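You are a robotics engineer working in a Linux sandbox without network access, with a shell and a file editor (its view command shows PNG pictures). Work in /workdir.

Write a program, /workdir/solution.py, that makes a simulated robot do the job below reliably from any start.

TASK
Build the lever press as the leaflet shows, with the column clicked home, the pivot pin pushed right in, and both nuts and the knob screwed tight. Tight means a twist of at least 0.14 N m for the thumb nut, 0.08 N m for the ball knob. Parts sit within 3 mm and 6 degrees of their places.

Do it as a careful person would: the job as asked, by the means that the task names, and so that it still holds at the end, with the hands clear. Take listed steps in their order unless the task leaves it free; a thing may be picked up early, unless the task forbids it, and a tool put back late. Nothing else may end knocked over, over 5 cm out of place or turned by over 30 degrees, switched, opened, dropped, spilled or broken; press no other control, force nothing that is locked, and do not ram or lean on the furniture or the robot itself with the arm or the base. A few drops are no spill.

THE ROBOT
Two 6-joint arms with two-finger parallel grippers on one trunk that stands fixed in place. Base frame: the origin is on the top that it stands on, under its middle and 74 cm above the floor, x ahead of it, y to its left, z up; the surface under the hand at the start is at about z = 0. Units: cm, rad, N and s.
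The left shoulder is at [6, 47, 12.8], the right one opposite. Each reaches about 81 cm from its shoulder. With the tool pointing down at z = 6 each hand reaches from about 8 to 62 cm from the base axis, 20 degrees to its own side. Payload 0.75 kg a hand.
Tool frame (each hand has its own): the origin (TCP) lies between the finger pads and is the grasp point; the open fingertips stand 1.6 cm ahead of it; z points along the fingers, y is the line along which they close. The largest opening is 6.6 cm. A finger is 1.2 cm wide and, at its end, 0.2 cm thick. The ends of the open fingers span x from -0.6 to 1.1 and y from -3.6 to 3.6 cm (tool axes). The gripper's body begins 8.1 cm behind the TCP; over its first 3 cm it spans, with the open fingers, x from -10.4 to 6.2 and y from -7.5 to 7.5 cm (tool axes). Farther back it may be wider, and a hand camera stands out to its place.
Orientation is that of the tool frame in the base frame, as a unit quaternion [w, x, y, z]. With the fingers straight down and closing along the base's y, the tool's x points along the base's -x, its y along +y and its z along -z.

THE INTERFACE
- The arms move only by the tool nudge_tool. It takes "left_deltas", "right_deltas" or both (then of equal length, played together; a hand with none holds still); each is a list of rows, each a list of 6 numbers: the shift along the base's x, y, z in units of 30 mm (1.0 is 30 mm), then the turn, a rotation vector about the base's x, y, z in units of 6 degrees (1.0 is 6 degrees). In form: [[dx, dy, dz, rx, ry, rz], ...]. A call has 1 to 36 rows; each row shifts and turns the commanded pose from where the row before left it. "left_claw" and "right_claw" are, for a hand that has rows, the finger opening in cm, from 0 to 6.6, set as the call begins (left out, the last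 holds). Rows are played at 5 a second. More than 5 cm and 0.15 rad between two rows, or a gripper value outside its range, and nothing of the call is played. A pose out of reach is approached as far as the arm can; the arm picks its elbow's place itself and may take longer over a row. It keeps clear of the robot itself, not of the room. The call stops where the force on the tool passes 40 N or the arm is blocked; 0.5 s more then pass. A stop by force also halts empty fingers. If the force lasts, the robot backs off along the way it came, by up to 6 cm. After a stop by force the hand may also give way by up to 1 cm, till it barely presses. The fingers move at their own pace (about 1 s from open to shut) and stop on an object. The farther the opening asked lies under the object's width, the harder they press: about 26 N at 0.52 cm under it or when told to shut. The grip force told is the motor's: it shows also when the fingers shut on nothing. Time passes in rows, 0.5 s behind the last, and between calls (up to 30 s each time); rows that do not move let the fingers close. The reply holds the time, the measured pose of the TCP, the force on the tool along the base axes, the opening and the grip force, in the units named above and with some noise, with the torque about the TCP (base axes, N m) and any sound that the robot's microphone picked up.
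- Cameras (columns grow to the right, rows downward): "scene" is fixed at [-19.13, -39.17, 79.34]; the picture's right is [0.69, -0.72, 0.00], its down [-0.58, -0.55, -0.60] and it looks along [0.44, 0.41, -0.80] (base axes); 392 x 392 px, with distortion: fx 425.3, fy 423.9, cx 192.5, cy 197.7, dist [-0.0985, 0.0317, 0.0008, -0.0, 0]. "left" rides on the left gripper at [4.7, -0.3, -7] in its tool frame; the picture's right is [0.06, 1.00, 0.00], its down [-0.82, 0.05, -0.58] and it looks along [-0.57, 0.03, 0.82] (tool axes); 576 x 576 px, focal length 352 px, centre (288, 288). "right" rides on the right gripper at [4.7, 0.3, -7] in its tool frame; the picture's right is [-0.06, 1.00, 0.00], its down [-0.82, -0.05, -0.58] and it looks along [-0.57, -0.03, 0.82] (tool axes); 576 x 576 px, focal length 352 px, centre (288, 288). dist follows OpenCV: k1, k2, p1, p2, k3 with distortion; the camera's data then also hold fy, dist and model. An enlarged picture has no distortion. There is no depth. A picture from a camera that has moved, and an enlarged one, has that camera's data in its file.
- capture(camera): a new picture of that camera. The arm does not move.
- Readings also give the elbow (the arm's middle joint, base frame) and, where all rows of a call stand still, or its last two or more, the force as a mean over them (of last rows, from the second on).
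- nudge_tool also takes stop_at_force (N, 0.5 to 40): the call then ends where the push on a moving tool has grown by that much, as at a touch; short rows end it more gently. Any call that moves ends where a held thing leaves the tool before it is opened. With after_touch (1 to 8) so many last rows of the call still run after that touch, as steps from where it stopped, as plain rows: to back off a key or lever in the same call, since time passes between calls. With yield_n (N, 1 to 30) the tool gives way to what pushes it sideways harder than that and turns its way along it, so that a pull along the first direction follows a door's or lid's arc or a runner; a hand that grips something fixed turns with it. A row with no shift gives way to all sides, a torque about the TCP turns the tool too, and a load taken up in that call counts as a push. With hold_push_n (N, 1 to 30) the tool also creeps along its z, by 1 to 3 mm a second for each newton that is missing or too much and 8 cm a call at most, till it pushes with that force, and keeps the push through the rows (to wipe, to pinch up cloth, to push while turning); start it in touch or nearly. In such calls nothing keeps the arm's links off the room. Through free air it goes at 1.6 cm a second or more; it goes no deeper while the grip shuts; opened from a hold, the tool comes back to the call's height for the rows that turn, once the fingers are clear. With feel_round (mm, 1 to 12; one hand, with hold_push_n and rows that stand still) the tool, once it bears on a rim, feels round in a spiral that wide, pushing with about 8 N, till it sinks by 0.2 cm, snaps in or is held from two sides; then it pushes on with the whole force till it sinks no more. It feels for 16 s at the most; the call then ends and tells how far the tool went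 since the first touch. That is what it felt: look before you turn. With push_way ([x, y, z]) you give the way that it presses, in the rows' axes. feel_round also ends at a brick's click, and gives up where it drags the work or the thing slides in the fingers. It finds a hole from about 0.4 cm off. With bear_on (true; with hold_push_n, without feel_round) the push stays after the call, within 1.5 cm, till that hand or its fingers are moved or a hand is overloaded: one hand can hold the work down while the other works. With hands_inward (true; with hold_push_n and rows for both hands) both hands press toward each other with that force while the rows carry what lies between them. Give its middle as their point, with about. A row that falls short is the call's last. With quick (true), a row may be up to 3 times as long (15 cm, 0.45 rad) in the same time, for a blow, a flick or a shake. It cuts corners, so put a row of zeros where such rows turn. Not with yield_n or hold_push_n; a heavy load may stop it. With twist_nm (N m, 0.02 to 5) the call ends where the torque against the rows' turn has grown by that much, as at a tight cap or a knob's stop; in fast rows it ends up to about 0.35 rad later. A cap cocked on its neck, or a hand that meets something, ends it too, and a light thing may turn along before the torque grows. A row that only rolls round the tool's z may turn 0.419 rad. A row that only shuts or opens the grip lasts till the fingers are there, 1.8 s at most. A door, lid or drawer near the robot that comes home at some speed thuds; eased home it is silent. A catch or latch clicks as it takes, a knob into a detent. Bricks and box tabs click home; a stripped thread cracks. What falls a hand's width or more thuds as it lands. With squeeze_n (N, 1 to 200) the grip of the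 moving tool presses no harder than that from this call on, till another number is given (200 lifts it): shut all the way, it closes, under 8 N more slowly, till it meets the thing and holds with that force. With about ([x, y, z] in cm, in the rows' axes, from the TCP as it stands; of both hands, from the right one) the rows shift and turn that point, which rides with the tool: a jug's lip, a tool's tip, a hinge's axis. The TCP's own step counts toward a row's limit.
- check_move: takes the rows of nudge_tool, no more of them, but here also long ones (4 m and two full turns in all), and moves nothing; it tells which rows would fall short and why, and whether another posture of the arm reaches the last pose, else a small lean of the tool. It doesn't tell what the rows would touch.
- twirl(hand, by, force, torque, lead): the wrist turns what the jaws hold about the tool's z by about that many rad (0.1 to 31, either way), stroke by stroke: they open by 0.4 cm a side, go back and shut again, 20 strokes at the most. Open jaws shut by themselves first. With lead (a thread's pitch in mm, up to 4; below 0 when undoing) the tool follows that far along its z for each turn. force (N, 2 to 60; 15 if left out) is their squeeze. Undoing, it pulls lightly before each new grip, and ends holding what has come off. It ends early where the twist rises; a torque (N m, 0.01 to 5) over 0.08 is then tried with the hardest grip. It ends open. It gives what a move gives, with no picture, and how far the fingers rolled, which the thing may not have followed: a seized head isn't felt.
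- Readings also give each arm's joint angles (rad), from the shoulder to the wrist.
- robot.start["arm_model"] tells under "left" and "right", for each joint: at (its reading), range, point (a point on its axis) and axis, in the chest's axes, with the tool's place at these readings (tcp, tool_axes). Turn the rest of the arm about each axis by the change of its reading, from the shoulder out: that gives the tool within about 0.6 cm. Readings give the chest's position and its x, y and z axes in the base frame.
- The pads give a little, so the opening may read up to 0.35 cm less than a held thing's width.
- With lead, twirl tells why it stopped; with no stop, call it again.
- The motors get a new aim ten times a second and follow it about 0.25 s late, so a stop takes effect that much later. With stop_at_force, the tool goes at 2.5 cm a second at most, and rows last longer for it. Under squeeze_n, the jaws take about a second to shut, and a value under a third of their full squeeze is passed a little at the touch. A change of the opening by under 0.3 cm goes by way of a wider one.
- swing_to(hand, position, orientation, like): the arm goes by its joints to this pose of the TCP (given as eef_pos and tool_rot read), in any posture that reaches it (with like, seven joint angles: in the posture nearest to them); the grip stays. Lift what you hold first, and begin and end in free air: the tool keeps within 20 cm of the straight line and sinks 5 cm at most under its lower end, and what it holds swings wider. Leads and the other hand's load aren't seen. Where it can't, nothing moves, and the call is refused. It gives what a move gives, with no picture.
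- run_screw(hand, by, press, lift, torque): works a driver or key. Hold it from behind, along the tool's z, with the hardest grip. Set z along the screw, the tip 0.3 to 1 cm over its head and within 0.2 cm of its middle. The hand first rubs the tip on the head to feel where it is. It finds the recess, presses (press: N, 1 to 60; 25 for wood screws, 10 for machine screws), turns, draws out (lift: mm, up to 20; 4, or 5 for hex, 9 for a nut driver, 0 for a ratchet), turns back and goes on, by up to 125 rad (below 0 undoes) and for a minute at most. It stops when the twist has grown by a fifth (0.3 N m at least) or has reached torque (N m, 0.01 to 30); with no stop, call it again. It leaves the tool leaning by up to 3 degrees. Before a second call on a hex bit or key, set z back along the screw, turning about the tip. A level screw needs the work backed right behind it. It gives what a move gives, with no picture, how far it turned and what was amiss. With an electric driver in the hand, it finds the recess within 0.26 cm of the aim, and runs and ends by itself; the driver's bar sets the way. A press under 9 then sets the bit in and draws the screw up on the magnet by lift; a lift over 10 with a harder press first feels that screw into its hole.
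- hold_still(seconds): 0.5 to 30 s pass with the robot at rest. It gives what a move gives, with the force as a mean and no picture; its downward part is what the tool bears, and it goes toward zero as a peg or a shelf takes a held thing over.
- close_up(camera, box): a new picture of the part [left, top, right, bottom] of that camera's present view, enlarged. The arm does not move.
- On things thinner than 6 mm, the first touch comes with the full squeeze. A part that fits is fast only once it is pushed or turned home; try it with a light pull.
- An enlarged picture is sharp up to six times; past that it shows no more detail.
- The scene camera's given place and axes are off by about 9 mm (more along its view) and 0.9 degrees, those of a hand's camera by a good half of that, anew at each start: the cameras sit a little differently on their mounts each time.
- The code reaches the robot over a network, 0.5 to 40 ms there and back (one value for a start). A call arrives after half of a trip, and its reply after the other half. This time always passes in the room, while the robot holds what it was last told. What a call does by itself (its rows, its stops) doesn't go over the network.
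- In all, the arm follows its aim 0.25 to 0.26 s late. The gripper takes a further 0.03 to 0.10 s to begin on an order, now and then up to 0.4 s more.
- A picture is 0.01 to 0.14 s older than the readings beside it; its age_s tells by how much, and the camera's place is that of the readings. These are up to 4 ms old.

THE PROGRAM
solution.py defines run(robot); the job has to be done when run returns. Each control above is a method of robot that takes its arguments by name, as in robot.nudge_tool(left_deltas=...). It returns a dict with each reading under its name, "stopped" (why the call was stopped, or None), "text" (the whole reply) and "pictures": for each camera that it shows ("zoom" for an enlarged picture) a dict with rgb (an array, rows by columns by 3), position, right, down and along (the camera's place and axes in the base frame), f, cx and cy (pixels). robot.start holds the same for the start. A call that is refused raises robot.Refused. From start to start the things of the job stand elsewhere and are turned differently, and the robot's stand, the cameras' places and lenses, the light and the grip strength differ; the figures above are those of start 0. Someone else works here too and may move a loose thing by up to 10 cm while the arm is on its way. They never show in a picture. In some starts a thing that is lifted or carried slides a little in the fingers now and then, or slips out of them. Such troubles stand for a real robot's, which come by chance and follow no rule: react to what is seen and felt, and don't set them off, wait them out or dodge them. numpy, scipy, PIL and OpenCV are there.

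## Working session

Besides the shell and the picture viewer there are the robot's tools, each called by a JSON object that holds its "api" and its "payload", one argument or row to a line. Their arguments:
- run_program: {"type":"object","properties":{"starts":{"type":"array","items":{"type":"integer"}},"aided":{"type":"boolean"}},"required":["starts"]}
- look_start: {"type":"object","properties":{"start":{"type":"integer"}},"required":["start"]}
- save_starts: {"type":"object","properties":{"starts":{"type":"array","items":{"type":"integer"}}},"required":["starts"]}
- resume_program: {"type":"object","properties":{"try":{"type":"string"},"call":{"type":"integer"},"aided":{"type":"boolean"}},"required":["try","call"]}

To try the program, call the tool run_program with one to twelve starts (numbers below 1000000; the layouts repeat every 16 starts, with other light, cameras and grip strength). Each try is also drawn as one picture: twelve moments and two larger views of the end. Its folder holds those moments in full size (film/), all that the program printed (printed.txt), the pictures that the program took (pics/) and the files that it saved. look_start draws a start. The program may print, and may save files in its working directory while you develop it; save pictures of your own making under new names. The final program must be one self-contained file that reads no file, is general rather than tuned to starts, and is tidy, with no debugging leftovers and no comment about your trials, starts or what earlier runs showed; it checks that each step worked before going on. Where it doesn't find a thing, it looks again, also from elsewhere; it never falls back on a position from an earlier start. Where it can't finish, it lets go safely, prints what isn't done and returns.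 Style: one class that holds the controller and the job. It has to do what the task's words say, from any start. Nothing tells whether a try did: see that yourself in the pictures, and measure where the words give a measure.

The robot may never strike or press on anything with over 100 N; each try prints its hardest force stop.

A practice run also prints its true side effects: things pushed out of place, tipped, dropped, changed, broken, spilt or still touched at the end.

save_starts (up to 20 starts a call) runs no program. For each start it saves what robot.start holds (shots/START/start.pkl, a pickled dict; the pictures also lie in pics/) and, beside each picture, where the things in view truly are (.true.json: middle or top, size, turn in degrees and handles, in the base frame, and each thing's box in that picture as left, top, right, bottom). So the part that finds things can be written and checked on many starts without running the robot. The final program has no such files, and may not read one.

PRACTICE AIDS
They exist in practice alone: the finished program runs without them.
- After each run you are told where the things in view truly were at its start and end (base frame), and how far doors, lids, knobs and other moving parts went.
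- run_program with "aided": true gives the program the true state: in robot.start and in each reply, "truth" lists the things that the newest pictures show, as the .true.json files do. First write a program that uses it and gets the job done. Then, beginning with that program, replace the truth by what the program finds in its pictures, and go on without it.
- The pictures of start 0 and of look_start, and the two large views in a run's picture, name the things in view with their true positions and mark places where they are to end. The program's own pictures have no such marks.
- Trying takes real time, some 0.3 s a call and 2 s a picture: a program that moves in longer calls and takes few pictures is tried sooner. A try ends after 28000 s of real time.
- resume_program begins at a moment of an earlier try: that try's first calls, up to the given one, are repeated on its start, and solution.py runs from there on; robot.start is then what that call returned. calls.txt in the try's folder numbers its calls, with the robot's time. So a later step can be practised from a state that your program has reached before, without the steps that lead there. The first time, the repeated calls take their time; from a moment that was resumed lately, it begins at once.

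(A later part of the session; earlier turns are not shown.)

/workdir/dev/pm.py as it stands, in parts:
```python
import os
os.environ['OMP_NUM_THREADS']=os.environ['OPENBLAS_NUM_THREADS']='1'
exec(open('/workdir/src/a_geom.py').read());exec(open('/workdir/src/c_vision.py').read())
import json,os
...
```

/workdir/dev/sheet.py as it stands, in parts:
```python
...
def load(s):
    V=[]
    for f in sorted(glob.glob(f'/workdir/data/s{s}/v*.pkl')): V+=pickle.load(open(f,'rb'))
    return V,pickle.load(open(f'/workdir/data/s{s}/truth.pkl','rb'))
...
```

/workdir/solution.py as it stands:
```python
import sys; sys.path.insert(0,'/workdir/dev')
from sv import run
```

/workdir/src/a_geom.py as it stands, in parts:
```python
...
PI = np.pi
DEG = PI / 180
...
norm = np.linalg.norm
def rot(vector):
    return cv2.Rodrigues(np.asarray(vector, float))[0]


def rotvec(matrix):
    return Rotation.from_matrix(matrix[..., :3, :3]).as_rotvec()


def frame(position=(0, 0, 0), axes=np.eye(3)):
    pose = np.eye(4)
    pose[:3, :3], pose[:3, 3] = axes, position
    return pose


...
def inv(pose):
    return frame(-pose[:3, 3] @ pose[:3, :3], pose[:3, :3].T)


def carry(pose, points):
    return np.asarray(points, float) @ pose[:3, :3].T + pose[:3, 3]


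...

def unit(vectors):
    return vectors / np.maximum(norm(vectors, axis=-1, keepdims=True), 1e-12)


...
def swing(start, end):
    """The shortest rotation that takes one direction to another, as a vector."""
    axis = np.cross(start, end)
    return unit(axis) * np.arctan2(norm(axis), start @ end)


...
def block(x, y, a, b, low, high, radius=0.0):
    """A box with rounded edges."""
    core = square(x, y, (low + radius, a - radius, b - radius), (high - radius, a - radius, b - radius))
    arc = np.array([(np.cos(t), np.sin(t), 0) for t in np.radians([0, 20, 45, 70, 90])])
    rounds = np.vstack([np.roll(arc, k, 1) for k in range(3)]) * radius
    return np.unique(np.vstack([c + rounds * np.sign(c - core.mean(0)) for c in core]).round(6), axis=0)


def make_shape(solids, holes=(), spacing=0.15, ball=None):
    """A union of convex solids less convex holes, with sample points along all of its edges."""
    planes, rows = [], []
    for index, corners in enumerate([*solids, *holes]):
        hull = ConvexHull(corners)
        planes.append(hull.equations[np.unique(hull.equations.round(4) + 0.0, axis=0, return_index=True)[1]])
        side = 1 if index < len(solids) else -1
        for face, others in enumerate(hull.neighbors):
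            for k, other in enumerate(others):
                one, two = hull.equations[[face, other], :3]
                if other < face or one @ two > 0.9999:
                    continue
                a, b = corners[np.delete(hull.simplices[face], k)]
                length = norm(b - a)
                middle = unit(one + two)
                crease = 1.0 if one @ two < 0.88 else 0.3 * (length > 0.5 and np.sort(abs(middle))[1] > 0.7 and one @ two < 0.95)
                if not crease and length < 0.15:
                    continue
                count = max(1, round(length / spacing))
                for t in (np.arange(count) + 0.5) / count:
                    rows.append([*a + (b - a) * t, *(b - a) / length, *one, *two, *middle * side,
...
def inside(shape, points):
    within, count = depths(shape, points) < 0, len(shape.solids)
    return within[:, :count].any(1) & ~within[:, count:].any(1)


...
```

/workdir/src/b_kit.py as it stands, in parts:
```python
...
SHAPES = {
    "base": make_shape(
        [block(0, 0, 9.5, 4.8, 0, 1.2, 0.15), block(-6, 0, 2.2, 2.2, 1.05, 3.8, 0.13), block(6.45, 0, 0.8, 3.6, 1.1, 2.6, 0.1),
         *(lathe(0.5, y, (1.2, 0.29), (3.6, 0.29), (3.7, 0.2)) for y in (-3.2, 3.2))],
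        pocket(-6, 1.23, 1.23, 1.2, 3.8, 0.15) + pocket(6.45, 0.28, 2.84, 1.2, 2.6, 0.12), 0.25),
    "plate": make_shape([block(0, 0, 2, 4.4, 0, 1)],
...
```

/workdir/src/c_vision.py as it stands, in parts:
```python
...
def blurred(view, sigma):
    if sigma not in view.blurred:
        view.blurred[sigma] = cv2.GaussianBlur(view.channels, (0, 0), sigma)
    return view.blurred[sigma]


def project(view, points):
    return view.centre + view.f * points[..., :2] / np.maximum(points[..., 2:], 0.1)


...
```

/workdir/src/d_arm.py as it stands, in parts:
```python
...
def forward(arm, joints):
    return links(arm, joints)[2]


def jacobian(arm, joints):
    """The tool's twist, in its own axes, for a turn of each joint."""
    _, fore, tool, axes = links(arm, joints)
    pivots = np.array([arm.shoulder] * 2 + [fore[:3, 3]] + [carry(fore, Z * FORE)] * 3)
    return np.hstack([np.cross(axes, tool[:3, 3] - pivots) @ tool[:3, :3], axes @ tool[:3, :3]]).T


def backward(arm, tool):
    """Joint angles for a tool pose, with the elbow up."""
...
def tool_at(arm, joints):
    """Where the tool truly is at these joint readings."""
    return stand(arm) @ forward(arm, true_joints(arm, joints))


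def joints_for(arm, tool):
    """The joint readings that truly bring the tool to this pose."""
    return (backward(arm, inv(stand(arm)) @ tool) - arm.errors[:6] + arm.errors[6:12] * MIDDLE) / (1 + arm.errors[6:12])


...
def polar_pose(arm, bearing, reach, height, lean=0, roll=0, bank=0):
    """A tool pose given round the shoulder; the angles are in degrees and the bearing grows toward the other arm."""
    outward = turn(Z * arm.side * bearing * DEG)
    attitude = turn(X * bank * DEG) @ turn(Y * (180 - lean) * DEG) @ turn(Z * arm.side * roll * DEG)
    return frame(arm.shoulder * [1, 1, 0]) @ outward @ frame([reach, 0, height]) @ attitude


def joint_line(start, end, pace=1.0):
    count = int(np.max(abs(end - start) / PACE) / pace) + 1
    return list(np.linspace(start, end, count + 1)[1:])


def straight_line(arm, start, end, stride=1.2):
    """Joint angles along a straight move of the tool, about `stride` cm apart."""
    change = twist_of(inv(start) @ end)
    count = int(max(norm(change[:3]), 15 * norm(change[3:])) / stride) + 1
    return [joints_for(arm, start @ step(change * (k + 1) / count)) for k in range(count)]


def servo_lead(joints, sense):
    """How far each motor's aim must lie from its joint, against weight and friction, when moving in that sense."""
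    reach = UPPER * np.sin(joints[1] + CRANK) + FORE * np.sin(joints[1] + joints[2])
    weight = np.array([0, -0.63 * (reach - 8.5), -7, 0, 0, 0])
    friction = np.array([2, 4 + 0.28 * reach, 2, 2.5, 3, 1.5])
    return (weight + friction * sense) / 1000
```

```bash
cd /workdir && cat >> src/b_kit.py <<'E'


def grip(point, across, width, tilt=0):
    """Where the pads meet a part, the line along which they close (None for any), and the tool's best tilt."""
    return Bag(point=np.array(point, float), across=across, width=width, tilt=tilt * DEG)


def kind(colour, turns, grips=(), host=None, places=(), depth=0.0, way=-Z, camera=None, rests=(-Z,)):
    """A part: its turns of symmetry (0 if round), its places on its host, how deep and which way it goes in,
    the side of the host from which that is best watched, and the directions in which it can lie on the table."""
    return Bag(colour=colour, turns=turns, grips=grips, host=host, places=[frame(p) for p in places],
               depth=depth, way=way, camera=camera, rests=rests)


KINDS = {
    "base": kind("green", 1, [grip((-6, 0, 2.3), X, 4.4)]),
    "plate": kind("dark", 2, [grip((0, 0, 0.8), X, 4)], "base", [(0.5, 0, 1.2)], 2.5),
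    "nut": kind("steel", 0, [grip((0, 0, 1), None, 2.2)], "plate", [(0, -3.2, 1), (0, 3.2, 1)], 1.5),
    "nest": kind("yellow", 2, [grip((0, 0, 1.95), X, 2.2)], "plate", [(0, 0, 0)], 1.0),
    "guard": kind("yellow", 2, [grip((0, 0, 5), X, 0.5)], "base", [(6.45, 0, 1.2)], 1.4),
    "column": kind("steel", 4, [grip((0, 0, 9.8), X, 1.6)], "base", [(-6, 0, 1.2)], 2.6, camera=-X),
    "head": kind("green", 1, [grip((2.7, 0, 7.4), Y, 2.8)], "column", [(0, 0, 9)], 2.25, camera=-X),
    "bush": kind("yellow", 0, [grip((0, 0, 3.1), None, 2.6)], "head", [(6.5, 0, 0)], 2.4, camera=X),
    "spring": kind("blue", 0, [grip((0, 0, 1.4), None, 2)], "bush", [(0, 0, 3.2)], 0.5, camera=X),
    "ram": kind("steel", 0, [grip((0, 0, 9.2), None, 2.2)], "bush", [(0, 0, -3.2)], 8.6, camera=X),
    "lever": kind("red", 1, [grip((3.8, 0, 1.2), Y, 1.2)], "head", [(2.7, 0, 6.4)], 2.0, camera=-X),
    "pin": kind("steel", 1, [grip((0, -1.1, 0.05), X, 2, 15)], "head", [(2.7, -1.4, 7.6)], 3.1, way=Y, camera=-Y),
    "knob": kind("dark", 0, [grip((0, 0, 1.3), None, 3)], "lever", [(9.95, 0, 2)], 1.2, camera=X),
    "holder": kind("wood", 1),
    "leaflet": kind("steel", 1),
}
IN_HOLDER = {"ram": frame((-2.6, 0, 0.4)), "guard": frame((2.6, 0, 0.4))}


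def resting(shape, down, yaw, place):
    """The pose of a shape that lies on the table with its middle over that place."""
    axes = rot(Z * yaw) @ (rot(X * PI) if down[2] > 0.99 else rot(swing(down, -Z)))
    return frame([*(place[:2] - (axes @ shape.middle)[:2]), -(shape.corners @ axes[2]).min()], axes)
E
python3 - <<'E'
s=open('/workdir/src/a_geom.py').read()
s=s.replace('''def unit(vectors):''','''def adjoint(pose):
    """Takes a twist in the pose's own frame to the frame that the pose is given in."""
    axes = pose[:3, :3]
    return np.block([[axes, np.cross(np.eye(3), pose[:3, 3]) @ axes], [np.zeros((3, 3)), axes]])


def unit(vectors):''')
s=s.replace('''axis=0, return_index=True)[1]]
    return shape
''','''axis=0, return_index=True)[1]]
    scatter = np.random.default_rng(0).uniform(shape.low, shape.high, (400, 3))
    shape.core = scatter[inside(shape, scatter)][:80]
    return shape
''')
open('/workdir/src/a_geom.py','w').write(s)
E
cat >> src/c_vision.py <<'E'


def along_ray(pose, point, eye, height):
    """Shifts a pose along the line of sight until one of its points is at that height."""
    way = carry(pose, point) - eye
    return frame(way * ((height - eye[2]) / min(way[2], -0.1) - 1)) @ pose


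def silhouettes(view, bodies):
    """A mask of the bodies, which are given in the camera's frame."""
    mask = np.zeros(view.size[::-1], np.uint8)
    for shape, pose in bodies:
        for solid in shape.solids:
            points = carry(pose, solid)
            front, behind = points[points[:, 2] > 1], points[points[:, 2] <= 1]
            if len(front):
                cuts = [front + (point - front) * (front[:, 2:] - 1) / (front[:, 2:] - point[2]) for point in behind]
                cv2.fillConvexPoly(mask, cv2.convexHull(project(view, np.vstack([front, *cuts])).astype(np.int32)), 1)
    return mask


def coloured(values, colour):
    """Which channel values, taken relative to the table's, have that colour."""
    depth, hue = norm(values[..., 1:], axis=-1), np.arctan2(values[..., 2], values[..., 1]) / DEG % 360
    if colour == "steel":
        return depth < 0.15
    if colour == "dark":
        return (depth < 0.17) & (values[..., 0] < -0.3)
    low, high, least = {"red": (5, 36, 0.2), "wood": (46, 64, 0.18), "yellow": (62, 88, 0.22),
                        "green": (155, 200, 0.1), "blue": (225, 262, 0.17)}[colour]
    return (hue > low) & (hue < high) & (depth > least)


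def blobs(view, colour, free):
    """Middles and areas (pixels) of the patches of that colour within a mask; grey things show by their edges."""
    values = blurred(view, 0.8) - view.table
    mask = coloured(values, colour) & free
    if colour in ("steel", "dark"):
        sharp = abs(values[..., 0] - cv2.GaussianBlur(values[..., 0], (0, 0), 2.0))
        edgy = ((cv2.GaussianBlur(sharp, (0, 0), 1.0) > 0.016) & free).astype(np.uint8)
        mask &= cv2.morphologyEx(edgy, cv2.MORPH_CLOSE, np.ones((21, 21))) > 0
    mask = cv2.morphologyEx(mask.astype(np.uint8), cv2.MORPH_CLOSE, np.ones((5, 5)))
    _, _, stats, middles = cv2.connectedComponentsWithStats(mask)
    return middles[1:], stats[1:, cv2.CC_STAT_AREA]
E
cat > src/e_control.py <<'E'


# ---------------------------------------------------------------- the controller and the job

PARK = (30, 19, 27, -5)
SURVEY = [(62, 37, 25), (68, 38, 24, -5, -95), (64, 38, 24, 10, 95), (86, 29, 27, 0, -20), (125, 19, 27, -5),
          (95, 19, 27, -5), (65, 19, 27, -5), (42, 35, 26, 5, 15), (14, 36, 26, 5, -15), (0, 19, 27, -5), PARK]


class Setback(Exception):
    """A step did not work out and may be tried again."""


class PressBuilder:
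    def __init__(self, robot):
        self.robot = robot
        start = robot.start
        self.arms = [Bag(name=name, side=side, shoulder=np.add(start["arm_model"][name]["point"][1], start["chest position"]),
                         errors=np.zeros(17), sense=np.zeros(6), bias=np.zeros(6), drag=np.zeros(6), load=None, claw=6.6)
                     for name, side in (("left", -1), ("right", 1))]
        self.read(start)
        for arm in self.arms:
            arm.goal, arm.aim = arm.joints, forward(arm, arm.joints)
            picture = start["pictures"][arm.name]
            axes = rot(rotvec(np.column_stack([picture[key] for key in ("right", "down", "along")])))
            arm.mount = inv(arm.aim) @ frame(picture["position"], axes)
        self.things = [Bag(name=name, kind=entry, shape=SHAPES[name], pose=None, down=-Z, mark=None, host=None, seat=None)
                       for name, entry in KINDS.items() for _ in range(max(len(entry.places), 1))]
        self.named = {thing.name: thing for thing in self.things}
        self.sightings, self.doubt = [], 1.0

    # ------------------------------------------------------------ moving the joints

    def read(self, reply):
        """Takes in the readings; the TCP's place refines the coarser joint angles."""
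        self.reply = reply
        for arm in self.arms:
            coarse = np.delete(reply[f"{arm.name}_joint angles"], 2)
            tool = forward(arm, coarse)
            lever = tool[:3, :3] @ jacobian(arm, coarse)[:3]
            miss = reply[f"{arm.name}_eef_pos"] - tool[:3, 3]
            arm.joints = coarse + lever.T @ np.linalg.solve(lever @ lever.T + 300 * np.eye(3), miss)
            arm.opening = reply[f"{arm.name}_width"]
            arm.tool = tool_at(arm, arm.joints)

    def play(self, arm, orders, **options):
        """Sends the motors' aims, one row each."""
        for first in range(0, len(orders), 36):
            aims = [arm.aim] + [forward(arm, order) for order in orders[first:first + 36]]
            rows = [[*(b[:3, 3] - a[:3, 3]) / 3, *rotvec(b[:3, :3] @ a[:3, :3].T) / (6 * DEG)] for a, b in zip(aims, aims[1:])]
            self.read(self.robot.nudge_tool(**{f"{arm.name}_deltas": np.array(rows).tolist(),
                                               f"{arm.name}_claw": float(arm.claw)}, **options))
            arm.aim = aims[-1]
            if self.reply["stopped"]:
                arm.goal, arm.aim = arm.joints, forward(arm, arm.joints)
                raise Setback(f"the {arm.name} arm was stopped: {self.reply['stopped']}")

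    def drive(self, arm, path, free=True, **options):
        """Follows joint angles, leading each motor by its sag and friction; in free air it learns these."""
        orders, stroke = [], np.zeros(6)
        for joints in path:
            change = joints - arm.goal
            stroke = np.where(stroke * change < 0, change, stroke + change)
            arm.goal, arm.sense = joints, np.clip(arm.sense + change / 0.004, -1, 1)
            orders.append(joints + servo_lead(joints, arm.sense) + arm.bias + arm.drag * arm.sense)
        self.play(arm, orders + orders[-1:], **options)
        if free:
            miss = np.clip(arm.goal - arm.joints, -0.03, 0.03) * (abs(stroke) > 0.009)
            arm.bias = arm.bias + 0.5 * miss
            arm.drag = np.clip(arm.drag + 0.2 * miss * arm.sense, -0.004, 0.008)

    def settle(self, arm, goal, point=(0, 0, 1), within=(0.05, 0.15), tries=8):
        """Brings a point of the tool within (sideways, upright) cm of its goal. The joints stick, so those that
        are off swing away and come in again, and the wrist makes up for those that stay."""
        wanted = joints_for(arm, goal)
        for _ in range(tries):
            miss = carry(goal, point) - carry(arm.tool, point)
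            change = wanted - arm.joints
            if norm(miss[:2]) < within[0] and abs(miss[2]) < within[1] and norm(rotvec(inv(goal) @ arm.tool)) < 0.016:
                return True
            moving = abs(change) > [0.003, 0.007, 0.006, 0, 0, 0.007]
            moving[1] |= abs(miss[2]) >= within[1]
            lever = goal[:3, :3] @ (adjoint(frame(np.negative(point))) @ jacobian(arm, wanted))[:3]
            moving[2] |= abs(lever[2] @ (change * ~moving)) > 0.6 * within[1]
            left = lever[:2] @ (change * ~moving)
            change = change * moving
            change[3:5] += np.linalg.lstsq(lever[:2, 3:5], left, rcond=None)[0]
            moving[3:5] = abs(change[3:5]) * norm(lever[:, 3:5], axis=0) > 0.5 * within[0]
            target = arm.joints + change * moving
            sense = np.where(arm.sense == 0, np.sign(change), np.sign(arm.sense))
            sense[1:3] = 1
            away = target - 0.012 * sense * moving
            arm.goal, arm.sense = arm.joints, arm.sense * moving
            self.drive(arm, [away, away, target])
        return False
E
cat > build.py <<'E'
import glob,sys
src=''.join(open(f).read() for f in sorted(glob.glob('/workdir/src/*.py')))
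if len(sys.argv)>1:
    src="import os\nos.environ['OMP_NUM_THREADS']=os.environ['OPENBLAS_NUM_THREADS']='1'\n"+src+'\n\n'+open('/workdir/dev/tr.py').read()+'\nARGS='+repr(sys.argv[2:])+'\n'+open(f'/workdir/dev/{sys.argv[1]}.py').read()
open('/workdir/solution.py','w').write(src)
E
cat > dev/t_ctl.py <<'E'
import pickle
np.set_printoptions(precision=2,suppress=True,linewidth=200)
def run(robot):
    b=PressBuilder(robot);rng=np.random.default_rng(0);log=[]
    play=b.drive
    def drive(arm,path,**k):
        q0=arm.joints;play(arm,path,**k);log.append(Bag(q0=q0,path=path,q=arm.joints,sense=arm.sense,tag=b.tag,order=backward(arm,arm.aim)))
    b.drive=drive;b.tag='go'
    for a in b.arms: b.drive(a,joint_line(a.joints,backward(a,polar_pose(a,*PARK))))
    for a in b.arms:
        N=[];D=[]
        for i in range(20):
            g=polar_pose(a,rng.uniform(64,72),rng.uniform(43,48),rng.uniform(16,23),0,rng.uniform(-30,30))
            b.tag='go';b.drive(a,joint_line(a.goal,joints_for(a,frame(Z*2)@g)));b.drive(a,straight_line(a,frame(Z*2)@g,g,.7))
            d=[(a.tool[:3,3]-g[:3,3])]
            n=len(log);b.tag='settle';ok=b.settle(a,g,within=(.03,.12),tries=12);N.append(len(log)-n)
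            for dz,st in((.7,.4),(2,.5)):
                b.tag='down';a.goal=a.joints;t=a.tool;g=frame(-Z*dz)@t;b.drive(a,straight_line(a,t,g,st),free=False);d.append(a.tool[:3,3]-g[:3,3])
            D.append(np.array(d)@rot(Z*a.side*a.joints[0])*10)
        print(N);print(np.mean(D,0).ravel(),np.std(D,0).ravel());print(a.bias*1000,a.drag*1000)
        b.tag='go';b.drive(a,joint_line(a.goal,backward(a,polar_pose(a,*PARK))))
    pickle.dump(log,open('log.pkl','wb'))
E
python3 build.py t_ctl
```

```text
(no output)
```

{"api": "run_program", "payload": {
  "starts": [7],
  "aided": true
}}

```text
start 7: the program crashed; ended at 85 s after 57 calls; force stops 0; side effects: none; picture: runs/010_start7/film.png
truly, at the start (base frame, cm): press base middle [24.2, -1.9, 1.9], turned 52.0 degrees; die plate middle [39.5, 14.0, 0.5], turned -87.0 degrees; brass nest middle [40.4, 41.8, 1.2], turned 10.0 degrees; press head middle [15.2, 19.1, 4.4], turned -93.0 degrees; guide bush middle [51.7, -27.4, 1.9], turned 160.0 degrees; return spring middle [37.4, -4.2, 1.1], turned 124.0 degrees; steel ram middle [42.6, -15.5, 5.2], turned -74.0 degrees; finger guard middle [44.1, -20.5, 3.4], turned -74.0 degrees; red lever middle [31.9, -22.7, 1.6], turned -88.0 degrees; pivot pin middle [21.4, -28.6, 0.9], turned -114.0 degrees; thumb nut middle [24.5, 26.5, 0.7], turned 48.0 degrees; thumb nut middle [13.2, 31.8, 0.7], turned -160.0 degrees; square column middle [43.3, 27.5, 5.6], turned -95.0 degrees; ball knob middle [41.7, -44.3, 1.4], turned 52.0 degrees; wooden holder middle [43.3, -18.0, 1.5], turned -74.0 degrees; leaflet middle [60.2, 1.5, 13.3], turned -88.0 degrees
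truly, at the end (base frame, cm): press base middle [24.2, -1.9, 1.9], turned 52.0 degrees; die plate middle [39.5, 14.0, 0.5], turned -87.0 degrees; brass nest middle [40.4, 41.8, 1.2], turned 10.0 degrees; press head middle [15.2, 19.1, 4.4], turned -93.0 degrees; guide bush middle [51.7, -27.4, 1.9], turned 160.0 degrees; return spring middle [37.4, -4.2, 1.1], turned 124.0 degrees; steel ram middle [42.6, -15.5, 5.2], turned -74.0 degrees; finger guard middle [44.1, -20.5, 3.4], turned -74.0 degrees; red lever middle [31.9, -22.7, 1.6], turned -88.0 degrees; pivot pin middle [21.4, -28.6, 0.9], turned -114.0 degrees; thumb nut middle [24.5, 26.5, 0.7], turned 48.0 degrees; thumb nut middle [13.2, 31.8, 0.7], turned -160.0 degrees; square column middle [43.3, 27.5, 5.6], turned -95.0 degrees; ball knob middle [41.7, -44.3, 1.4], turned 52.0 degrees; wooden holder middle [43.3, -18.0, 1.5], turned -74.0 degrees; leaflet middle [60.2, 1.5, 13.3], turned -88.0 degrees
Traceback (most recent call last):
  File "solution.py", line 743, in run
    b.tag='go';b.drive(a,joint_line(a.goal,joints_for(a,frame(Z*2)@g)));b.drive(a,straight_line(a,frame(Z*2)@g,g,.7))
               ~~~~~~~^^^^^^^^^^^^^^^^^^^^^^^^^^^^^^^^^^^^^^^^^^^^^^^^^
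  File "solution.py", line 736, in drive
    q0=arm.joints;play(arm,path,**k);log.append(Bag(q0=q0,path=path,q=arm.joints,sense=arm.sense,tag=b.tag,order=backward(arm,arm.aim)))
                  ~~~~^^^^^^^^^^^^^^
  File "solution.py", line 676, in drive
    self.play(arm, orders + orders[-1:], **options)
    ~~~~~~~~~^^^^^^^^^^^^^^^^^^^^^^^^^^^^^^^^^^^^^^
  File "solution.py", line 661, in play
    self.read(self.robot.nudge_tool(**{f"{arm.name}_deltas": np.array(rows).tolist(),
              ~~~~~~~~~~~~~~~~~~~~~^^^^^^^^^^^^^^^^^^^^^^^^^^^^^^^^^^^^^^^^^^^^^^^^^^
Refused: row 1 steps farther than a row can; nothing moved
```

```bash
cd /workdir && python3 - <<'E'
s=open('src/e_control.py').read()
a=s.index('        for first in range(0, len(orders), 36):');b=s.index('            if self.reply["stopped"]:')
s=s[:a]+'''        rows = []
        for order in orders:
            aim = forward(arm, order)
            row = np.array([*(aim[:3, 3] - arm.aim[:3, 3]) / 3, *rotvec(aim[:3, :3] @ arm.aim[:3, :3].T) / (6 * DEG)])
            pieces = int(max(norm(row[:3]), norm(row[3:])) / 1.4) + 1
            rows += [(row / pieces).tolist()] * pieces
            arm.aim = aim
        for first in range(0, len(rows), 36):
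            self.read(self.robot.nudge_tool(**{f"{arm.name}_deltas": rows[first:first + 36],
                                               f"{arm.name}_claw": float(arm.claw)}, **options))
'''+s[b:]
s=s.replace("Sends the motors' aims, one row each.","Sends the motors' aims as rows.")
open('src/e_control.py','w').write(s)
E
python3 build.py t_ctl
```

```text
(no output)
```

{"api": "run_program", "payload": {
  "starts": [7],
  "aided": true
}}

```text
start 7: the program ran to its end; ended at 761 s after 541 calls; force stops 0; side effects: none; picture: runs/011_start7/film.png
truly, at the start (base frame, cm): press base middle [24.2, -1.9, 1.9], turned 52.0 degrees; die plate middle [39.5, 14.0, 0.5], turned -87.0 degrees; brass nest middle [40.4, 41.8, 1.2], turned 10.0 degrees; press head middle [15.2, 19.1, 4.4], turned -93.0 degrees; guide bush middle [51.7, -27.4, 1.9], turned 160.0 degrees; return spring middle [37.4, -4.2, 1.1], turned 124.0 degrees; steel ram middle [42.6, -15.5, 5.2], turned -74.0 degrees; finger guard middle [44.1, -20.5, 3.4], turned -74.0 degrees; red lever middle [31.9, -22.7, 1.6], turned -88.0 degrees; pivot pin middle [21.4, -28.6, 0.9], turned -114.0 degrees; thumb nut middle [24.5, 26.5, 0.7], turned 48.0 degrees; thumb nut middle [13.2, 31.8, 0.7], turned -160.0 degrees; square column middle [43.3, 27.5, 5.6], turned -95.0 degrees; ball knob middle [41.7, -44.3, 1.4], turned 52.0 degrees; wooden holder middle [43.3, -18.0, 1.5], turned -74.0 degrees; leaflet middle [60.2, 1.5, 13.3], turned -88.0 degrees
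truly, at the end (base frame, cm): press base middle [24.2, -1.9, 1.9], turned 52.0 degrees; die plate middle [39.5, 14.0, 0.5], turned -87.0 degrees; brass nest middle [40.4, 41.8, 1.2], turned 10.0 degrees; press head middle [15.2, 19.1, 4.4], turned -93.0 degrees; guide bush middle [51.7, -27.4, 1.9], turned 160.0 degrees; return spring middle [37.4, -4.2, 1.1], turned 124.0 degrees; steel ram middle [42.6, -15.5, 5.2], turned -74.0 degrees; finger guard middle [44.1, -20.5, 3.4], turned -74.0 degrees; red lever middle [31.9, -22.7, 1.6], turned -88.0 degrees; pivot pin middle [21.4, -28.6, 0.9], turned -114.0 degrees; thumb nut middle [24.5, 26.5, 0.7], turned 48.0 degrees; thumb nut middle [13.2, 31.8, 0.7], turned -160.0 degrees; square column middle [43.3, 27.5, 5.6], turned -95.0 degrees; ball knob middle [41.7, -44.3, 1.4], turned 52.0 degrees; wooden holder middle [43.3, -18.0, 1.5], turned -74.0 degrees
[12, 12, 12, 0, 4, 12, 12, 12, 12, 12, 12, 12, 12, 12, 4, 7, 6, 2, 4, 12]
[ 0.29 -0.41  0.59 -0.05 -0.21 -0.26 -0.69 -0.17 -0.35] [0.78 1.36 2.13 0.85 0.47 1.58 0.85 0.51 1.44]
[  5.44   6.34  16.9  -15.52  -9.48   6.82] [ 2.58  3.36 -1.15  2.63 -1.19  4.35]
[12, 9, 12, 12, 12, 12, 8, 12, 4, 11, 12, 6, 4, 12, 12, 11, 12, 7, 2, 12]
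[-0.05 -0.17  0.22  0.17  0.04  0.01 -0.22 -0.17  0.1 ] [0.94 1.54 1.57 0.55 0.51 1.39 0.76 0.45 1.44]
[  8.09   7.6    9.25 -20.29  -6.8    5.16] [1.59 5.55 1.91 1.53 2.06 3.83]
```

```bash
cd /workdir && python3 - <<'E'
import pickle
for f in 'a_geom d_arm'.split(): exec(open(f'/workdir/src/{f}.py').read())
np.set_printoptions(precision=1,suppress=True,linewidth=200,formatter={'float':lambda x:'%5.1f'%x})
L=pickle.load(open('runs/011_start7/log.pkl','rb'))
a=Bag(side=-1,shoulder=np.array([6,47,12.81]))
for l in L[100:150]:
    e=(forward(a,l.q)[:3,3]-forward(a,l.path[-1])[:3,3])@rot(-Z*l.q[0])*10
    print(l.tag[:3].ljust(3),'want',np.clip((l.path[-1]-l.q0)*1000,-99,99),'err',(l.q-l.path[-1])*1000,'c-q',(l.order-l.q)*1000,e)
E
```

```text
set want [  0.0   0.0   0.0  -2.0  -5.4   0.0] err [  0.2   0.2   0.0   0.1   2.3  -1.0] c-q [  5.1 -15.5   9.2 -21.6 -17.7   5.1] [ -0.4  -0.1  -0.1]
set want [  0.0   0.0   0.0   0.0  -2.2   0.0] err [ -1.5  -0.3   1.8   3.8  -3.8   0.0] c-q [  6.8 -15.1   7.4 -19.9 -13.2   4.1] [  0.4  -0.0  -0.4]
set want [  0.0   0.0  -4.5  -0.9   6.1   0.0] err [ -0.5  -0.2  -4.7  -3.4   2.7   0.0] c-q [  5.7 -15.1  17.5 -18.2 -17.1   4.1] [  0.3   0.9   1.5]
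set want [  3.3   1.0   4.7  -2.8  -2.5   0.0] err [  0.3   2.4  -4.1   2.0   2.8   0.0] c-q [  7.5   1.1  20.2 -21.2 -19.0   4.1] [  0.4  -0.5   0.1]
set want [  0.0   0.0   0.0  -2.6   1.8   0.0] err [ -0.7   0.4  -0.0   3.3   3.0  -2.0] c-q [  5.8 -17.0  13.7 -23.9 -21.2   6.1] [ -0.6  -0.3  -0.2]
set want [  0.0   0.0   0.0  -1.8  -2.8   0.0] err [ -0.5   0.1  -0.2  -2.6  -0.4   0.0] c-q [  5.6 -16.7  13.9 -20.3 -19.9   4.1] [  0.1   0.8   0.0]
set want [  0.0   0.0   0.0   3.8   0.0   0.0] err [ -0.7  -0.5   5.3   0.9  -5.3   0.0] c-q [  5.8 -16.0   8.4 -22.0 -10.8   4.1] [  0.1   0.1  -1.3]
set want [  0.0  -2.4   0.0   0.0   0.0   0.0] err [ -0.9  -4.5   0.3   4.0   0.2   0.0] c-q [  6.0   6.4  13.4 -20.2 -16.2   4.1] [ -0.5  -0.4   2.0]
dow want [ -0.0  -1.8  26.1  -0.0 -24.3  -0.2] err [  0.3   2.1  -6.6   3.2   4.5   0.2] c-q [  4.8  -5.5  25.6 -19.4 -24.5   3.8] [  0.5  -0.8   1.0]
dow want [  0.0  -1.6  69.2  -0.0 -67.6  -0.7] err [  0.2   2.4   4.5   0.1  -0.8   0.7] c-q [  4.9 -13.7  14.4 -16.3 -19.2   2.8] [ -0.6  -0.1  -2.5]
go  want [-74.8  21.3 -99.0 -10.3  99.0 -76.7] err [ -3.3   5.8   6.6  -0.2  -3.7  -3.3] c-q [  6.0  -0.9   1.8 -21.6  -8.3   4.4] [  0.1   1.6  -4.7]
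go  want [  3.3 -11.9  69.8   0.2 -66.6   3.3] err [ -3.7   9.9   0.2  -2.4  -1.3  -3.3] c-q [  8.8 -37.1  16.8 -19.2 -17.6   6.7] [  0.9   2.2  -4.7]
set want [  3.7  -9.9   0.0   2.4   1.1   0.0] err [ -2.4  -8.0   2.6   5.2  -4.0  -4.0] c-q [  7.4   8.8   7.7 -26.8 -14.0   9.7] [ -0.2   0.1   2.9]
set want [  0.0   8.0  -2.8   0.0   4.2   7.3] err [  0.1   0.7   3.5   0.0   3.1  -5.3] c-q [  7.9   5.7  13.3 -18.8 -18.2  13.3] [ -1.2  -0.1  -1.4]
set want [  0.0  -0.7  -3.5   0.0  -3.1   0.0] err [  1.1   3.2  -1.4   0.1   2.8   0.0] c-q [  6.8   2.8  15.7 -18.8 -20.2   8.4] [ -0.1  -0.5  -1.1]
set want [  0.0   0.0   1.4  -2.8  -2.0   0.0] err [  1.2  -0.6   2.3  -4.6  -1.9   0.0] c-q [  6.8 -14.8  13.0 -20.6 -17.4   8.4] [ -0.1   0.4  -0.4]
set want [  0.0  -2.6   0.0   2.0  -1.1   0.0] err [ -0.2  -4.1   0.0   1.9  -6.0   0.0] c-q [  8.2   7.9   8.0 -23.9 -11.9   8.4] [  0.9  -0.3   1.9]
set want [  0.0   4.1   0.0  -1.5   6.0   0.0] err [  0.4   2.0   0.3  -3.3   6.7   0.0] c-q [  7.6   4.6   7.7 -20.0 -20.5   8.4] [ -1.3   0.5  -1.0]
set want [  0.0  -2.0  -2.6   2.4  -4.5   0.0] err [  1.8  -1.4   2.0   0.5  -2.8   0.0] c-q [  6.1   6.6  11.7 -21.6 -15.6   8.4] [  0.1  -1.0   0.1]
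set want [  0.0   0.0   0.0  -4.6   0.0   0.0] err [  1.8   0.7  -1.2  -0.5   2.3   2.0] c-q [  6.2 -14.2   8.3 -20.9 -14.7   6.4] [ -0.2  -0.7   0.0]
set want [ -3.8   0.0   0.0   5.1   0.0   0.0] err [  2.2  -0.3   2.2   2.0  -3.5   0.0] c-q [  4.5 -13.2   4.8 -23.1  -8.9   8.4] [  0.3  -1.5  -0.5]
set want [  0.0   0.0   0.0  -7.0   1.0   0.0] err [  0.5   0.1  -1.1   0.2  -1.1   0.0] c-q [  6.3 -13.6   8.2 -22.7  -7.3   8.4] [  0.4  -0.3   0.3]
set want [  0.0   0.0   0.0  -1.4   2.2   0.0] err [ -1.2  -0.0   0.3   2.9   3.1   0.0] c-q [  8.0 -13.5   6.7 -25.5 -10.7   8.4] [ -0.7  -0.0  -0.1]
set want [  0.0   0.0   0.0   0.0  -3.4   0.0] err [ -0.7  -0.7   0.9   1.6  -6.3  -2.0] c-q [  7.5 -12.8   6.1 -19.9  -3.4  10.4] [  1.0   0.0   0.1]
dow want [  0.0  -0.7  24.5   0.0 -23.7   0.0] err [ -0.1   0.1  -6.1  -0.1   7.4  -0.0] c-q [  7.0 -17.2  18.4 -18.2 -22.6   8.5] [ -0.3   0.1   1.8]
dow want [  0.0   1.0  65.2  -0.0 -66.1   0.1] err [  0.2  -0.8   4.5   0.1  -2.2  -0.1] c-q [  6.7 -11.6   7.8 -18.4 -12.9   8.6] [ -0.5  -0.1  -1.0]
go  want [ 48.0  70.0 -99.0   1.7  99.0  55.1] err [ -0.9   6.7  -2.0   5.4   0.8   0.9] c-q [  9.5  -0.8   3.8 -20.9  -6.1  10.8] [  0.9  -0.6  -2.6]
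go  want [  0.9 -26.4  99.0  -5.4 -81.0  -0.9] err [  1.3   2.6  -3.0   4.7  -0.6   1.9] c-q [  7.9 -38.7  16.0 -20.2 -14.8   9.2] [  0.8  -1.5  -0.3]
set want [  0.0   0.0   0.0  -7.7   4.0   0.0] err [  1.0  -0.8   0.8   8.1   1.1   4.0] c-q [  6.4 -17.9   8.8 -20.0 -16.1   3.9] [ -0.4  -2.0   0.2]
set want [  0.0   0.0   0.0 -10.3  -2.0   0.0] err [  1.1  -0.1   1.3   1.9  -1.6   3.0] c-q [  6.2 -18.6   8.3 -19.4 -14.2   4.9] [  0.1  -0.9  -0.3]
set want [ -3.4   0.0   0.0   3.3   0.0  -8.9] err [  2.3  -0.1   2.0  -1.9  -2.0   1.9] c-q [  3.1 -18.6   7.6 -16.9  -8.2   2.8] [  0.1  -0.7  -0.5]
set want [  0.0   0.0  -1.0  -3.4   1.6   0.0] err [  1.2  -0.4   5.7   3.0  -1.7   2.0] c-q [  4.9 -18.4   9.3 -20.6  -3.9   5.0] [ -0.6  -1.2  -1.5]
set want [ -3.5  -1.1  -5.7   2.3   1.1   0.0] err [ -1.8  -6.9   6.3   0.0  -2.5   0.0] c-q [  5.6   7.4   4.7 -19.7  -1.9   7.0] [ -1.1   0.8   1.4]
set want [  0.0   6.9  -6.3   4.0   2.5   0.0] err [ -0.5   0.4  -0.3  -2.2  -0.3   0.0] c-q [  7.5   4.9   6.9 -17.5  -2.4   7.0] [  0.1   0.7  -0.1]
set want [  0.0   0.0   0.0   3.4   0.0   0.0] err [  0.1  -0.7  -6.1  -0.3   3.4   0.0] c-q [  6.9 -14.8   9.8 -17.8 -11.2   7.0] [  0.2   0.0   2.1]
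set want [  0.0   0.3   6.4   0.0  -3.0   0.0] err [  0.6   4.0  -8.7  -2.8  -0.1   0.0] c-q [  6.5   1.0  15.6 -19.8 -13.2   7.0] [  1.7   0.3   0.7]
set want [  0.0   0.0   8.7   1.5   1.8   0.0] err [ -0.1   0.1  -0.6   1.4  -0.7   0.0] c-q [  7.1 -17.6  13.6 -19.3 -12.5   7.0] [  0.2  -0.3   0.2]
set want [  0.0  -4.1   0.0  -1.3   0.0   0.0] err [ -0.1   1.5  -0.1   1.2   3.3   0.0] c-q [  7.1   0.8   8.5 -20.1 -10.8   7.0] [ -0.5  -0.2  -0.7]
set want [  0.0   0.0   0.0  -1.0  -3.1   0.0] err [ -0.4   0.7  -1.6   0.8   5.2   2.0] c-q [  7.5 -18.9  10.0 -20.6 -17.9   5.0] [ -0.7   0.0   0.1]
set want [  0.0   0.0   0.0   0.0  -3.7   0.0] err [  0.8  -0.7  -0.4  -4.7  -1.2   0.0] c-q [  6.2 -17.5   8.8 -19.7 -15.1   7.0] [  0.2   0.5   0.5]
dow want [  0.0  -4.8  31.3  -0.0 -26.5  -0.0] err [ -0.8   4.7 -13.3  -3.3   8.6   0.0] c-q [  7.8 -42.3  26.6 -21.0 -24.1   7.0] [  0.8   1.0   1.7]
dow want [  0.0  -9.7  82.5   0.0 -72.8   0.2] err [ -0.1  -5.3   6.1  -4.1  -5.6  -2.2] c-q [  7.2 -32.4   7.3 -20.2  -9.9   9.4] [ -0.4   0.9   0.7]
go  want [ 14.2 -99.0  96.1   7.2  15.9 -24.7] err [  3.9   0.9  -3.7  -2.1   8.2   1.7] c-q [  5.2 -35.9  17.0 -19.1 -11.6   1.7] [ -0.9  -1.3   0.7]
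go  want [ -3.9  -4.7  76.1   2.1 -76.9  -1.7] err [  3.0   0.1   0.1  -0.5  -4.0   1.7] c-q [  3.3 -35.7  15.9 -20.7 -13.9   0.5] [  0.8  -1.2  -0.1]
set want [ -3.0   0.0   0.0   0.0   4.0   0.0] err [ -1.6  -1.5   0.5  -4.8   6.3  -1.0] c-q [  7.9 -15.3   9.7 -19.5 -21.4   7.1] [ -1.5   1.7   0.5]
set want [  0.0   0.0   0.0   8.8  -7.3   0.0] err [ -0.1   0.4  -0.4  -3.8  -2.3   0.0] c-q [  6.0 -17.3  10.6 -16.5 -17.3   6.1] [  0.6   0.8  -0.1]
set want [  0.0   0.0   0.0   4.0   2.8   0.0] err [  0.2  -0.5   1.0  -1.0  -4.8  -2.0] c-q [  5.7 -16.3   9.1 -16.7 -13.2   8.1] [  0.7   0.1  -0.1]
set want [  0.0   0.0   0.0   0.0   3.6   0.0] err [ -0.3  -0.8   0.8  -1.1   1.9   2.0] c-q [  6.2 -16.0   9.4 -20.8 -16.5   4.1] [ -0.6   0.4   0.1]
set want [  0.0   0.0   0.0   2.4  -3.0   0.0] err [ -0.0   0.0   0.6   4.6  -0.6  -2.0] c-q [  5.9 -16.8   9.6 -21.6 -15.4   8.1] [  0.0  -0.9  -0.2]
set want [  0.0   0.0   0.0  -4.6   0.0   0.0] err [  0.1  -0.3   1.9  -6.4  -1.9   0.0] c-q [  5.8 -16.5   8.3 -13.8  -9.9   6.1] [ -0.0   1.2  -0.4]
```

```bash
cd /workdir && cat > dev/ctl6.py <<'E'
import pickle,sys
for f in 'a_geom d_arm'.split(): exec(open(f'/workdir/src/{f}.py').read())
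np.set_printoptions(precision=1,suppress=True,linewidth=200,formatter={'float':lambda x:'%6.2f'%x})
L=pickle.load(open('/workdir/runs/008_start7/log.pkl','rb'))
a=Bag(side=1,shoulder=np.array([6,-47,12.81]))
def fine(q,p):
    t=forward(a,q);l=t[:3,:3]@jacobian(a,q)[:3];return q+l.T@np.linalg.solve(l@l.T+300*np.eye(3),p-t[:3,3])
if __name__=='__main__':
  for m in('plain','wig','swing'):
    A=[l for l in L if l[0]==m];E=np.array([l[2]-fine(l[3],l[5]) for l in A])*1000;B=rot(Z*A[0][2][0]);F=np.array([np.r_[l[4][:3]@B,l[4][3:]@B*100] for l in A])
    X1=np.c_[E,np.ones(len(E))];K=np.linalg.lstsq(X1,F,rcond=None)[0];print(m,'resid',(F-X1@K).std(0),'of',F.std(0));print(K.T)
  A=[l for l in L if l[0]=='plain'];q0=A[-1][2]
  for l in A[96:128]+A[160:180]: print(l[1],'%5.1f'%((l[2]-q0)*1000)[l[1]],(fine(l[3],l[5])-q0)*1000,l[4][:3]@B,l[4][3:]@B*100)
E
python3 dev/ctl6.py
```

```text
plain resid [  6.04   0.60   2.79   8.48  28.56   2.73] of [  8.00   0.65   3.29   9.22  29.16   2.96]
[[  0.56  -0.37   0.83   0.32   1.33  -0.08  -3.30]
 [ -0.16   0.00   0.04  -0.09   0.00  -0.00   0.22]
 [  0.30   0.13   0.42   0.19   0.51  -0.09   4.12]
 [  0.02  -0.07  -1.51  -0.35  -0.17   0.24  -9.39]
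 [  3.28   0.26  -0.28   1.83   0.14  -1.36  -4.72]
 [  0.56   0.07  -0.05   0.37  -0.04   0.11   1.55]]
wig resid [  4.99   0.60   2.23   8.44  18.06   2.69] of [  6.69   0.63   2.69   8.91  19.00   2.93]
[[  0.58  -0.44   1.71   0.23   1.72  -0.07   2.43]
 [ -0.10  -0.01   0.07  -0.05   0.07   0.02   0.26]
 [  0.23   0.11   0.84   0.11   0.64  -0.08   7.16]
 [ -0.91  -0.06  -1.01  -0.35  -1.19  -0.10  -7.40]
 [  1.52   0.35   4.10   1.19   1.99  -0.48  36.21]
 [  0.65  -0.06  -0.18   0.37  -0.33   0.11  -2.04]]
swing resid [  5.61   0.57   2.65   8.33  26.81   2.74] of [  7.32   0.63   3.15   8.86  28.28   3.11]
[[ -1.21  -0.45   1.11  -0.06   1.66  -0.07  -3.48]
 [ -0.21   0.00   0.01  -0.09   0.01   0.02   0.12]
 [ -0.48   0.10   0.55  -0.06   0.61  -0.08   4.19]
 [ -0.58  -0.01   1.34   0.05   0.11  -0.82   7.49]
 [ -5.89   0.34  -0.25   0.02   1.41  -0.39   0.42]
 [  0.62  -0.06  -0.41   0.30   0.20   0.37  -2.89]]
3   1.5 [  0.02  15.34   6.43   0.08  -4.15   2.82] [ 10.69  -0.04   5.70] [  6.92  28.32   1.00]
3   3.0 [  0.07  15.45   6.90   0.11  -3.82   2.82] [  9.93  -0.27   3.90] [ 12.88  25.98   2.00]
3   4.5 [  0.41  15.30   7.16   5.25  -3.52   2.82] [ -2.63   1.07  -0.80] [ 13.50 -19.90  -1.00]
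3   6.0 [  0.41  15.30   7.16   5.25  -3.52   2.82] [ -1.89   0.36  -0.50] [ 14.75 -20.55   0.00]
3   7.5 [  0.41  15.30   7.16   5.25  -3.52   2.82] [ -1.63  -0.82  -0.60] [ 13.20 -18.94  -1.00]
3   9.0 [  0.36  15.37   7.37   5.23  -3.38   2.82] [ -1.41   0.82  -1.10] [ 10.76 -14.46   3.00]
3  10.5 [ -0.11  15.45   8.63   9.03  -4.04   2.82] [ 11.45   0.20   5.80] [-13.62  43.94   3.00]
3  12.0 [  0.56  16.04   8.91   9.31  -4.12   2.82] [ 10.01  -0.88   5.20] [-12.73  41.07   1.00]
3  10.5 [  0.51  15.43  10.35   9.29  -5.26   2.82] [  8.04   0.08   3.50] [-11.91  35.04   0.00]
3   9.0 [  0.46  15.65  10.62   9.27  -5.15   2.82] [  7.76   0.63   3.10] [ -7.14  36.53   0.00]
3   7.5 [  0.57  15.72  10.51   9.32  -4.28   2.82] [ -6.72  -0.62  -2.70] [  9.50 -44.17  -2.00]
3   6.0 [  0.41  15.59  10.40   9.25  -4.30   2.82] [ -6.31  -0.59  -3.20] [ 12.14 -39.16  -2.00]
3   4.5 [  0.41  15.44  10.34   9.25  -4.27   2.82] [ -4.45   0.51  -1.60] [ 10.36 -33.43   2.00]
3   3.0 [  0.41  15.44  10.34   9.25  -4.27   2.82] [ -4.75  -0.22  -2.40] [  7.50 -34.32  -1.00]
3   1.5 [  0.42  15.79   9.36   9.25  -3.62   2.82] [ -3.76   0.30  -2.00] [  7.86 -32.11   0.00]
3   0.0 [  0.11  16.21   8.64   9.12  -2.43   2.82] [ -6.39   1.37  -4.20] [  7.66 -41.60  -5.00]
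3  -1.5 [  0.09  15.90   8.49  -2.89  -2.39   2.82] [ -3.35   0.01  -1.30] [  8.42 -20.42  -1.00]
3  -3.0 [  0.14  15.83   8.28  -2.87  -2.53   2.82] [ -6.52  -0.24  -1.60] [ 11.45 -26.81   2.00]
3  -4.5 [  0.34  15.89   8.17  -2.78  -2.65   2.82] [ -4.87  -0.15  -2.30] [  9.68 -21.08   3.00]
3  -6.0 [  0.82  15.74   8.11  -3.43  -2.62   2.82] [ -5.17  -0.56  -1.50] [ 10.27 -22.99   0.00]
3  -7.5 [  0.82  16.24   7.19  -3.43  -1.99   2.82] [ -0.91   0.24   0.00] [  7.83 -18.51  -1.00]
3  -9.0 [  0.82  16.24   7.19  -3.43  -1.99   2.82] [ -0.44   0.07  -0.60] [ 10.99 -18.58  -3.00]
3 -10.5 [  0.82  16.24   7.19  -3.43  -1.99   2.82] [ -1.21  -0.48  -0.60] [  6.65 -14.69   3.00]
3 -12.0 [  0.18  16.26   7.14  -2.85  -2.04   2.82] [  1.47   0.66   1.10] [ 13.87  12.68  -2.00]
3 -10.5 [ -0.02  15.86   8.23  -2.93  -2.59   2.82] [  0.62   1.03   1.20] [  9.69   9.28   1.00]
3  -9.0 [ -0.17  15.88   8.18  -3.00  -2.64   2.82] [ -4.17   0.28  -1.20] [  8.30   3.62  -2.00]
3  -7.5 [ -0.17  16.39   7.26  -3.00  -2.01   2.82] [ -4.07   0.62  -0.70] [  4.18   3.39  -2.00]
3  -6.0 [ -0.33  16.41   7.22  -3.06  -2.06   2.82] [ -0.55   0.77  -0.10] [  8.20 -16.30   0.00]
3  -4.5 [ -0.33  16.41   7.22  -3.06  -2.06   2.82] [  0.18  -0.57   0.00] [  7.37 -10.28   3.00]
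3  -3.0 [ -0.33  16.41   7.22  -3.06  -2.06   2.82] [ -5.65  -1.02  -1.90] [ 10.63 -20.78   1.00]
3  -1.5 [  0.52  16.32   7.05  -4.70  -2.15   2.82] [ -4.51  -0.98  -2.40] [  4.37 -17.49   2.00]
3   0.0 [  0.37  16.42   7.20  -1.77  -2.08   2.82] [  7.61  -0.57   3.80] [-14.32  25.92   0.00]
5   1.5 [  0.61  17.34   9.99  -0.51  -5.51   2.82] [ -4.62   0.03  -3.00] [ 10.96 -35.34   2.00]
5   3.0 [  0.61  17.34   9.99  -0.51  -5.51   2.82] [  2.68  -0.53   1.40] [  6.39   3.03  -1.00]
5   4.5 [  0.56  17.26  10.14  -0.53  -5.34   2.82] [  1.86  -0.26   1.90] [  9.55   2.96   3.00]
5   6.0 [  1.21  17.42  10.20  -2.26  -5.37   2.82] [  1.98   0.72   0.80] [  8.53  -0.50  -1.00]
5   7.5 [  1.16  17.33  10.36  -2.28  -5.20   2.82] [  1.84   0.15   1.30] [  6.69   2.07  -3.00]
5   9.0 [  1.38  17.38  10.31  -2.19  -2.27   7.82] [-10.12  -0.10  -5.00] [  9.57 -41.00  -2.00]
5  10.5 [  1.28  18.05   8.45  -2.23  -0.51   7.82] [ -9.16   0.83  -3.70] [  9.57 -41.00   2.00]
5  12.0 [  1.33  17.98   8.23  -2.21  -0.65   7.82] [ -7.36  -0.92  -3.30] [ 10.59 -37.55   1.00]
5  10.5 [  1.33  17.83   8.17  -2.21  -0.62   9.82] [ -4.92  -0.69  -2.10] [  9.38 -20.13   4.00]
5   9.0 [  1.37  17.76   7.96  -2.19  -0.75   9.82] [ -3.84  -0.77  -2.30] [  7.90 -15.35   4.00]
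5   7.5 [  1.37  18.26   7.04  -2.19  -0.13   9.82] [ -0.12   0.38  -0.60] [  6.06 -12.78   3.00]
5   6.0 [  1.33  18.18   7.19  -2.21   0.04   9.82] [  0.46  -0.48  -0.10] [  7.44  -7.12   1.00]
5   4.5 [  1.33  18.18   7.19  -2.21   0.04   9.82] [  0.02  -0.41   0.40] [ 10.24  -9.39   0.00]
5   3.0 [  0.75  18.24   7.08   1.54  -0.09   2.82] [ -0.18   0.26  -0.40] [-12.81   7.55  -3.00]
5   1.5 [  0.75  18.24   7.08   1.54  -0.09   2.82] [  0.23   0.28  -0.10] [-11.19   9.09  -7.00]
5   0.0 [  0.75  18.24   7.08   1.54  -0.09   2.82] [ -0.99   0.84   0.90] [ -7.44   7.12  -6.00]
5  -1.5 [  0.60  18.27   7.03   1.48  -0.14   2.82] [  0.14   0.57   0.10] [-12.51   6.59   3.00]
5  -3.0 [  0.12  18.27   7.03   2.12  -0.14   2.82] [  0.07   0.13   0.10] [ -7.44   7.12  -2.00]
5  -4.5 [  0.12  18.27   7.03   2.12  -0.14   2.82] [ -0.31   0.32   0.10] [-12.74  10.71  -3.00]
5  -6.0 [  0.12  18.27   7.03   2.12  -0.14   2.82] [  0.81   0.77   0.40] [-10.01   5.27  -2.00]
```

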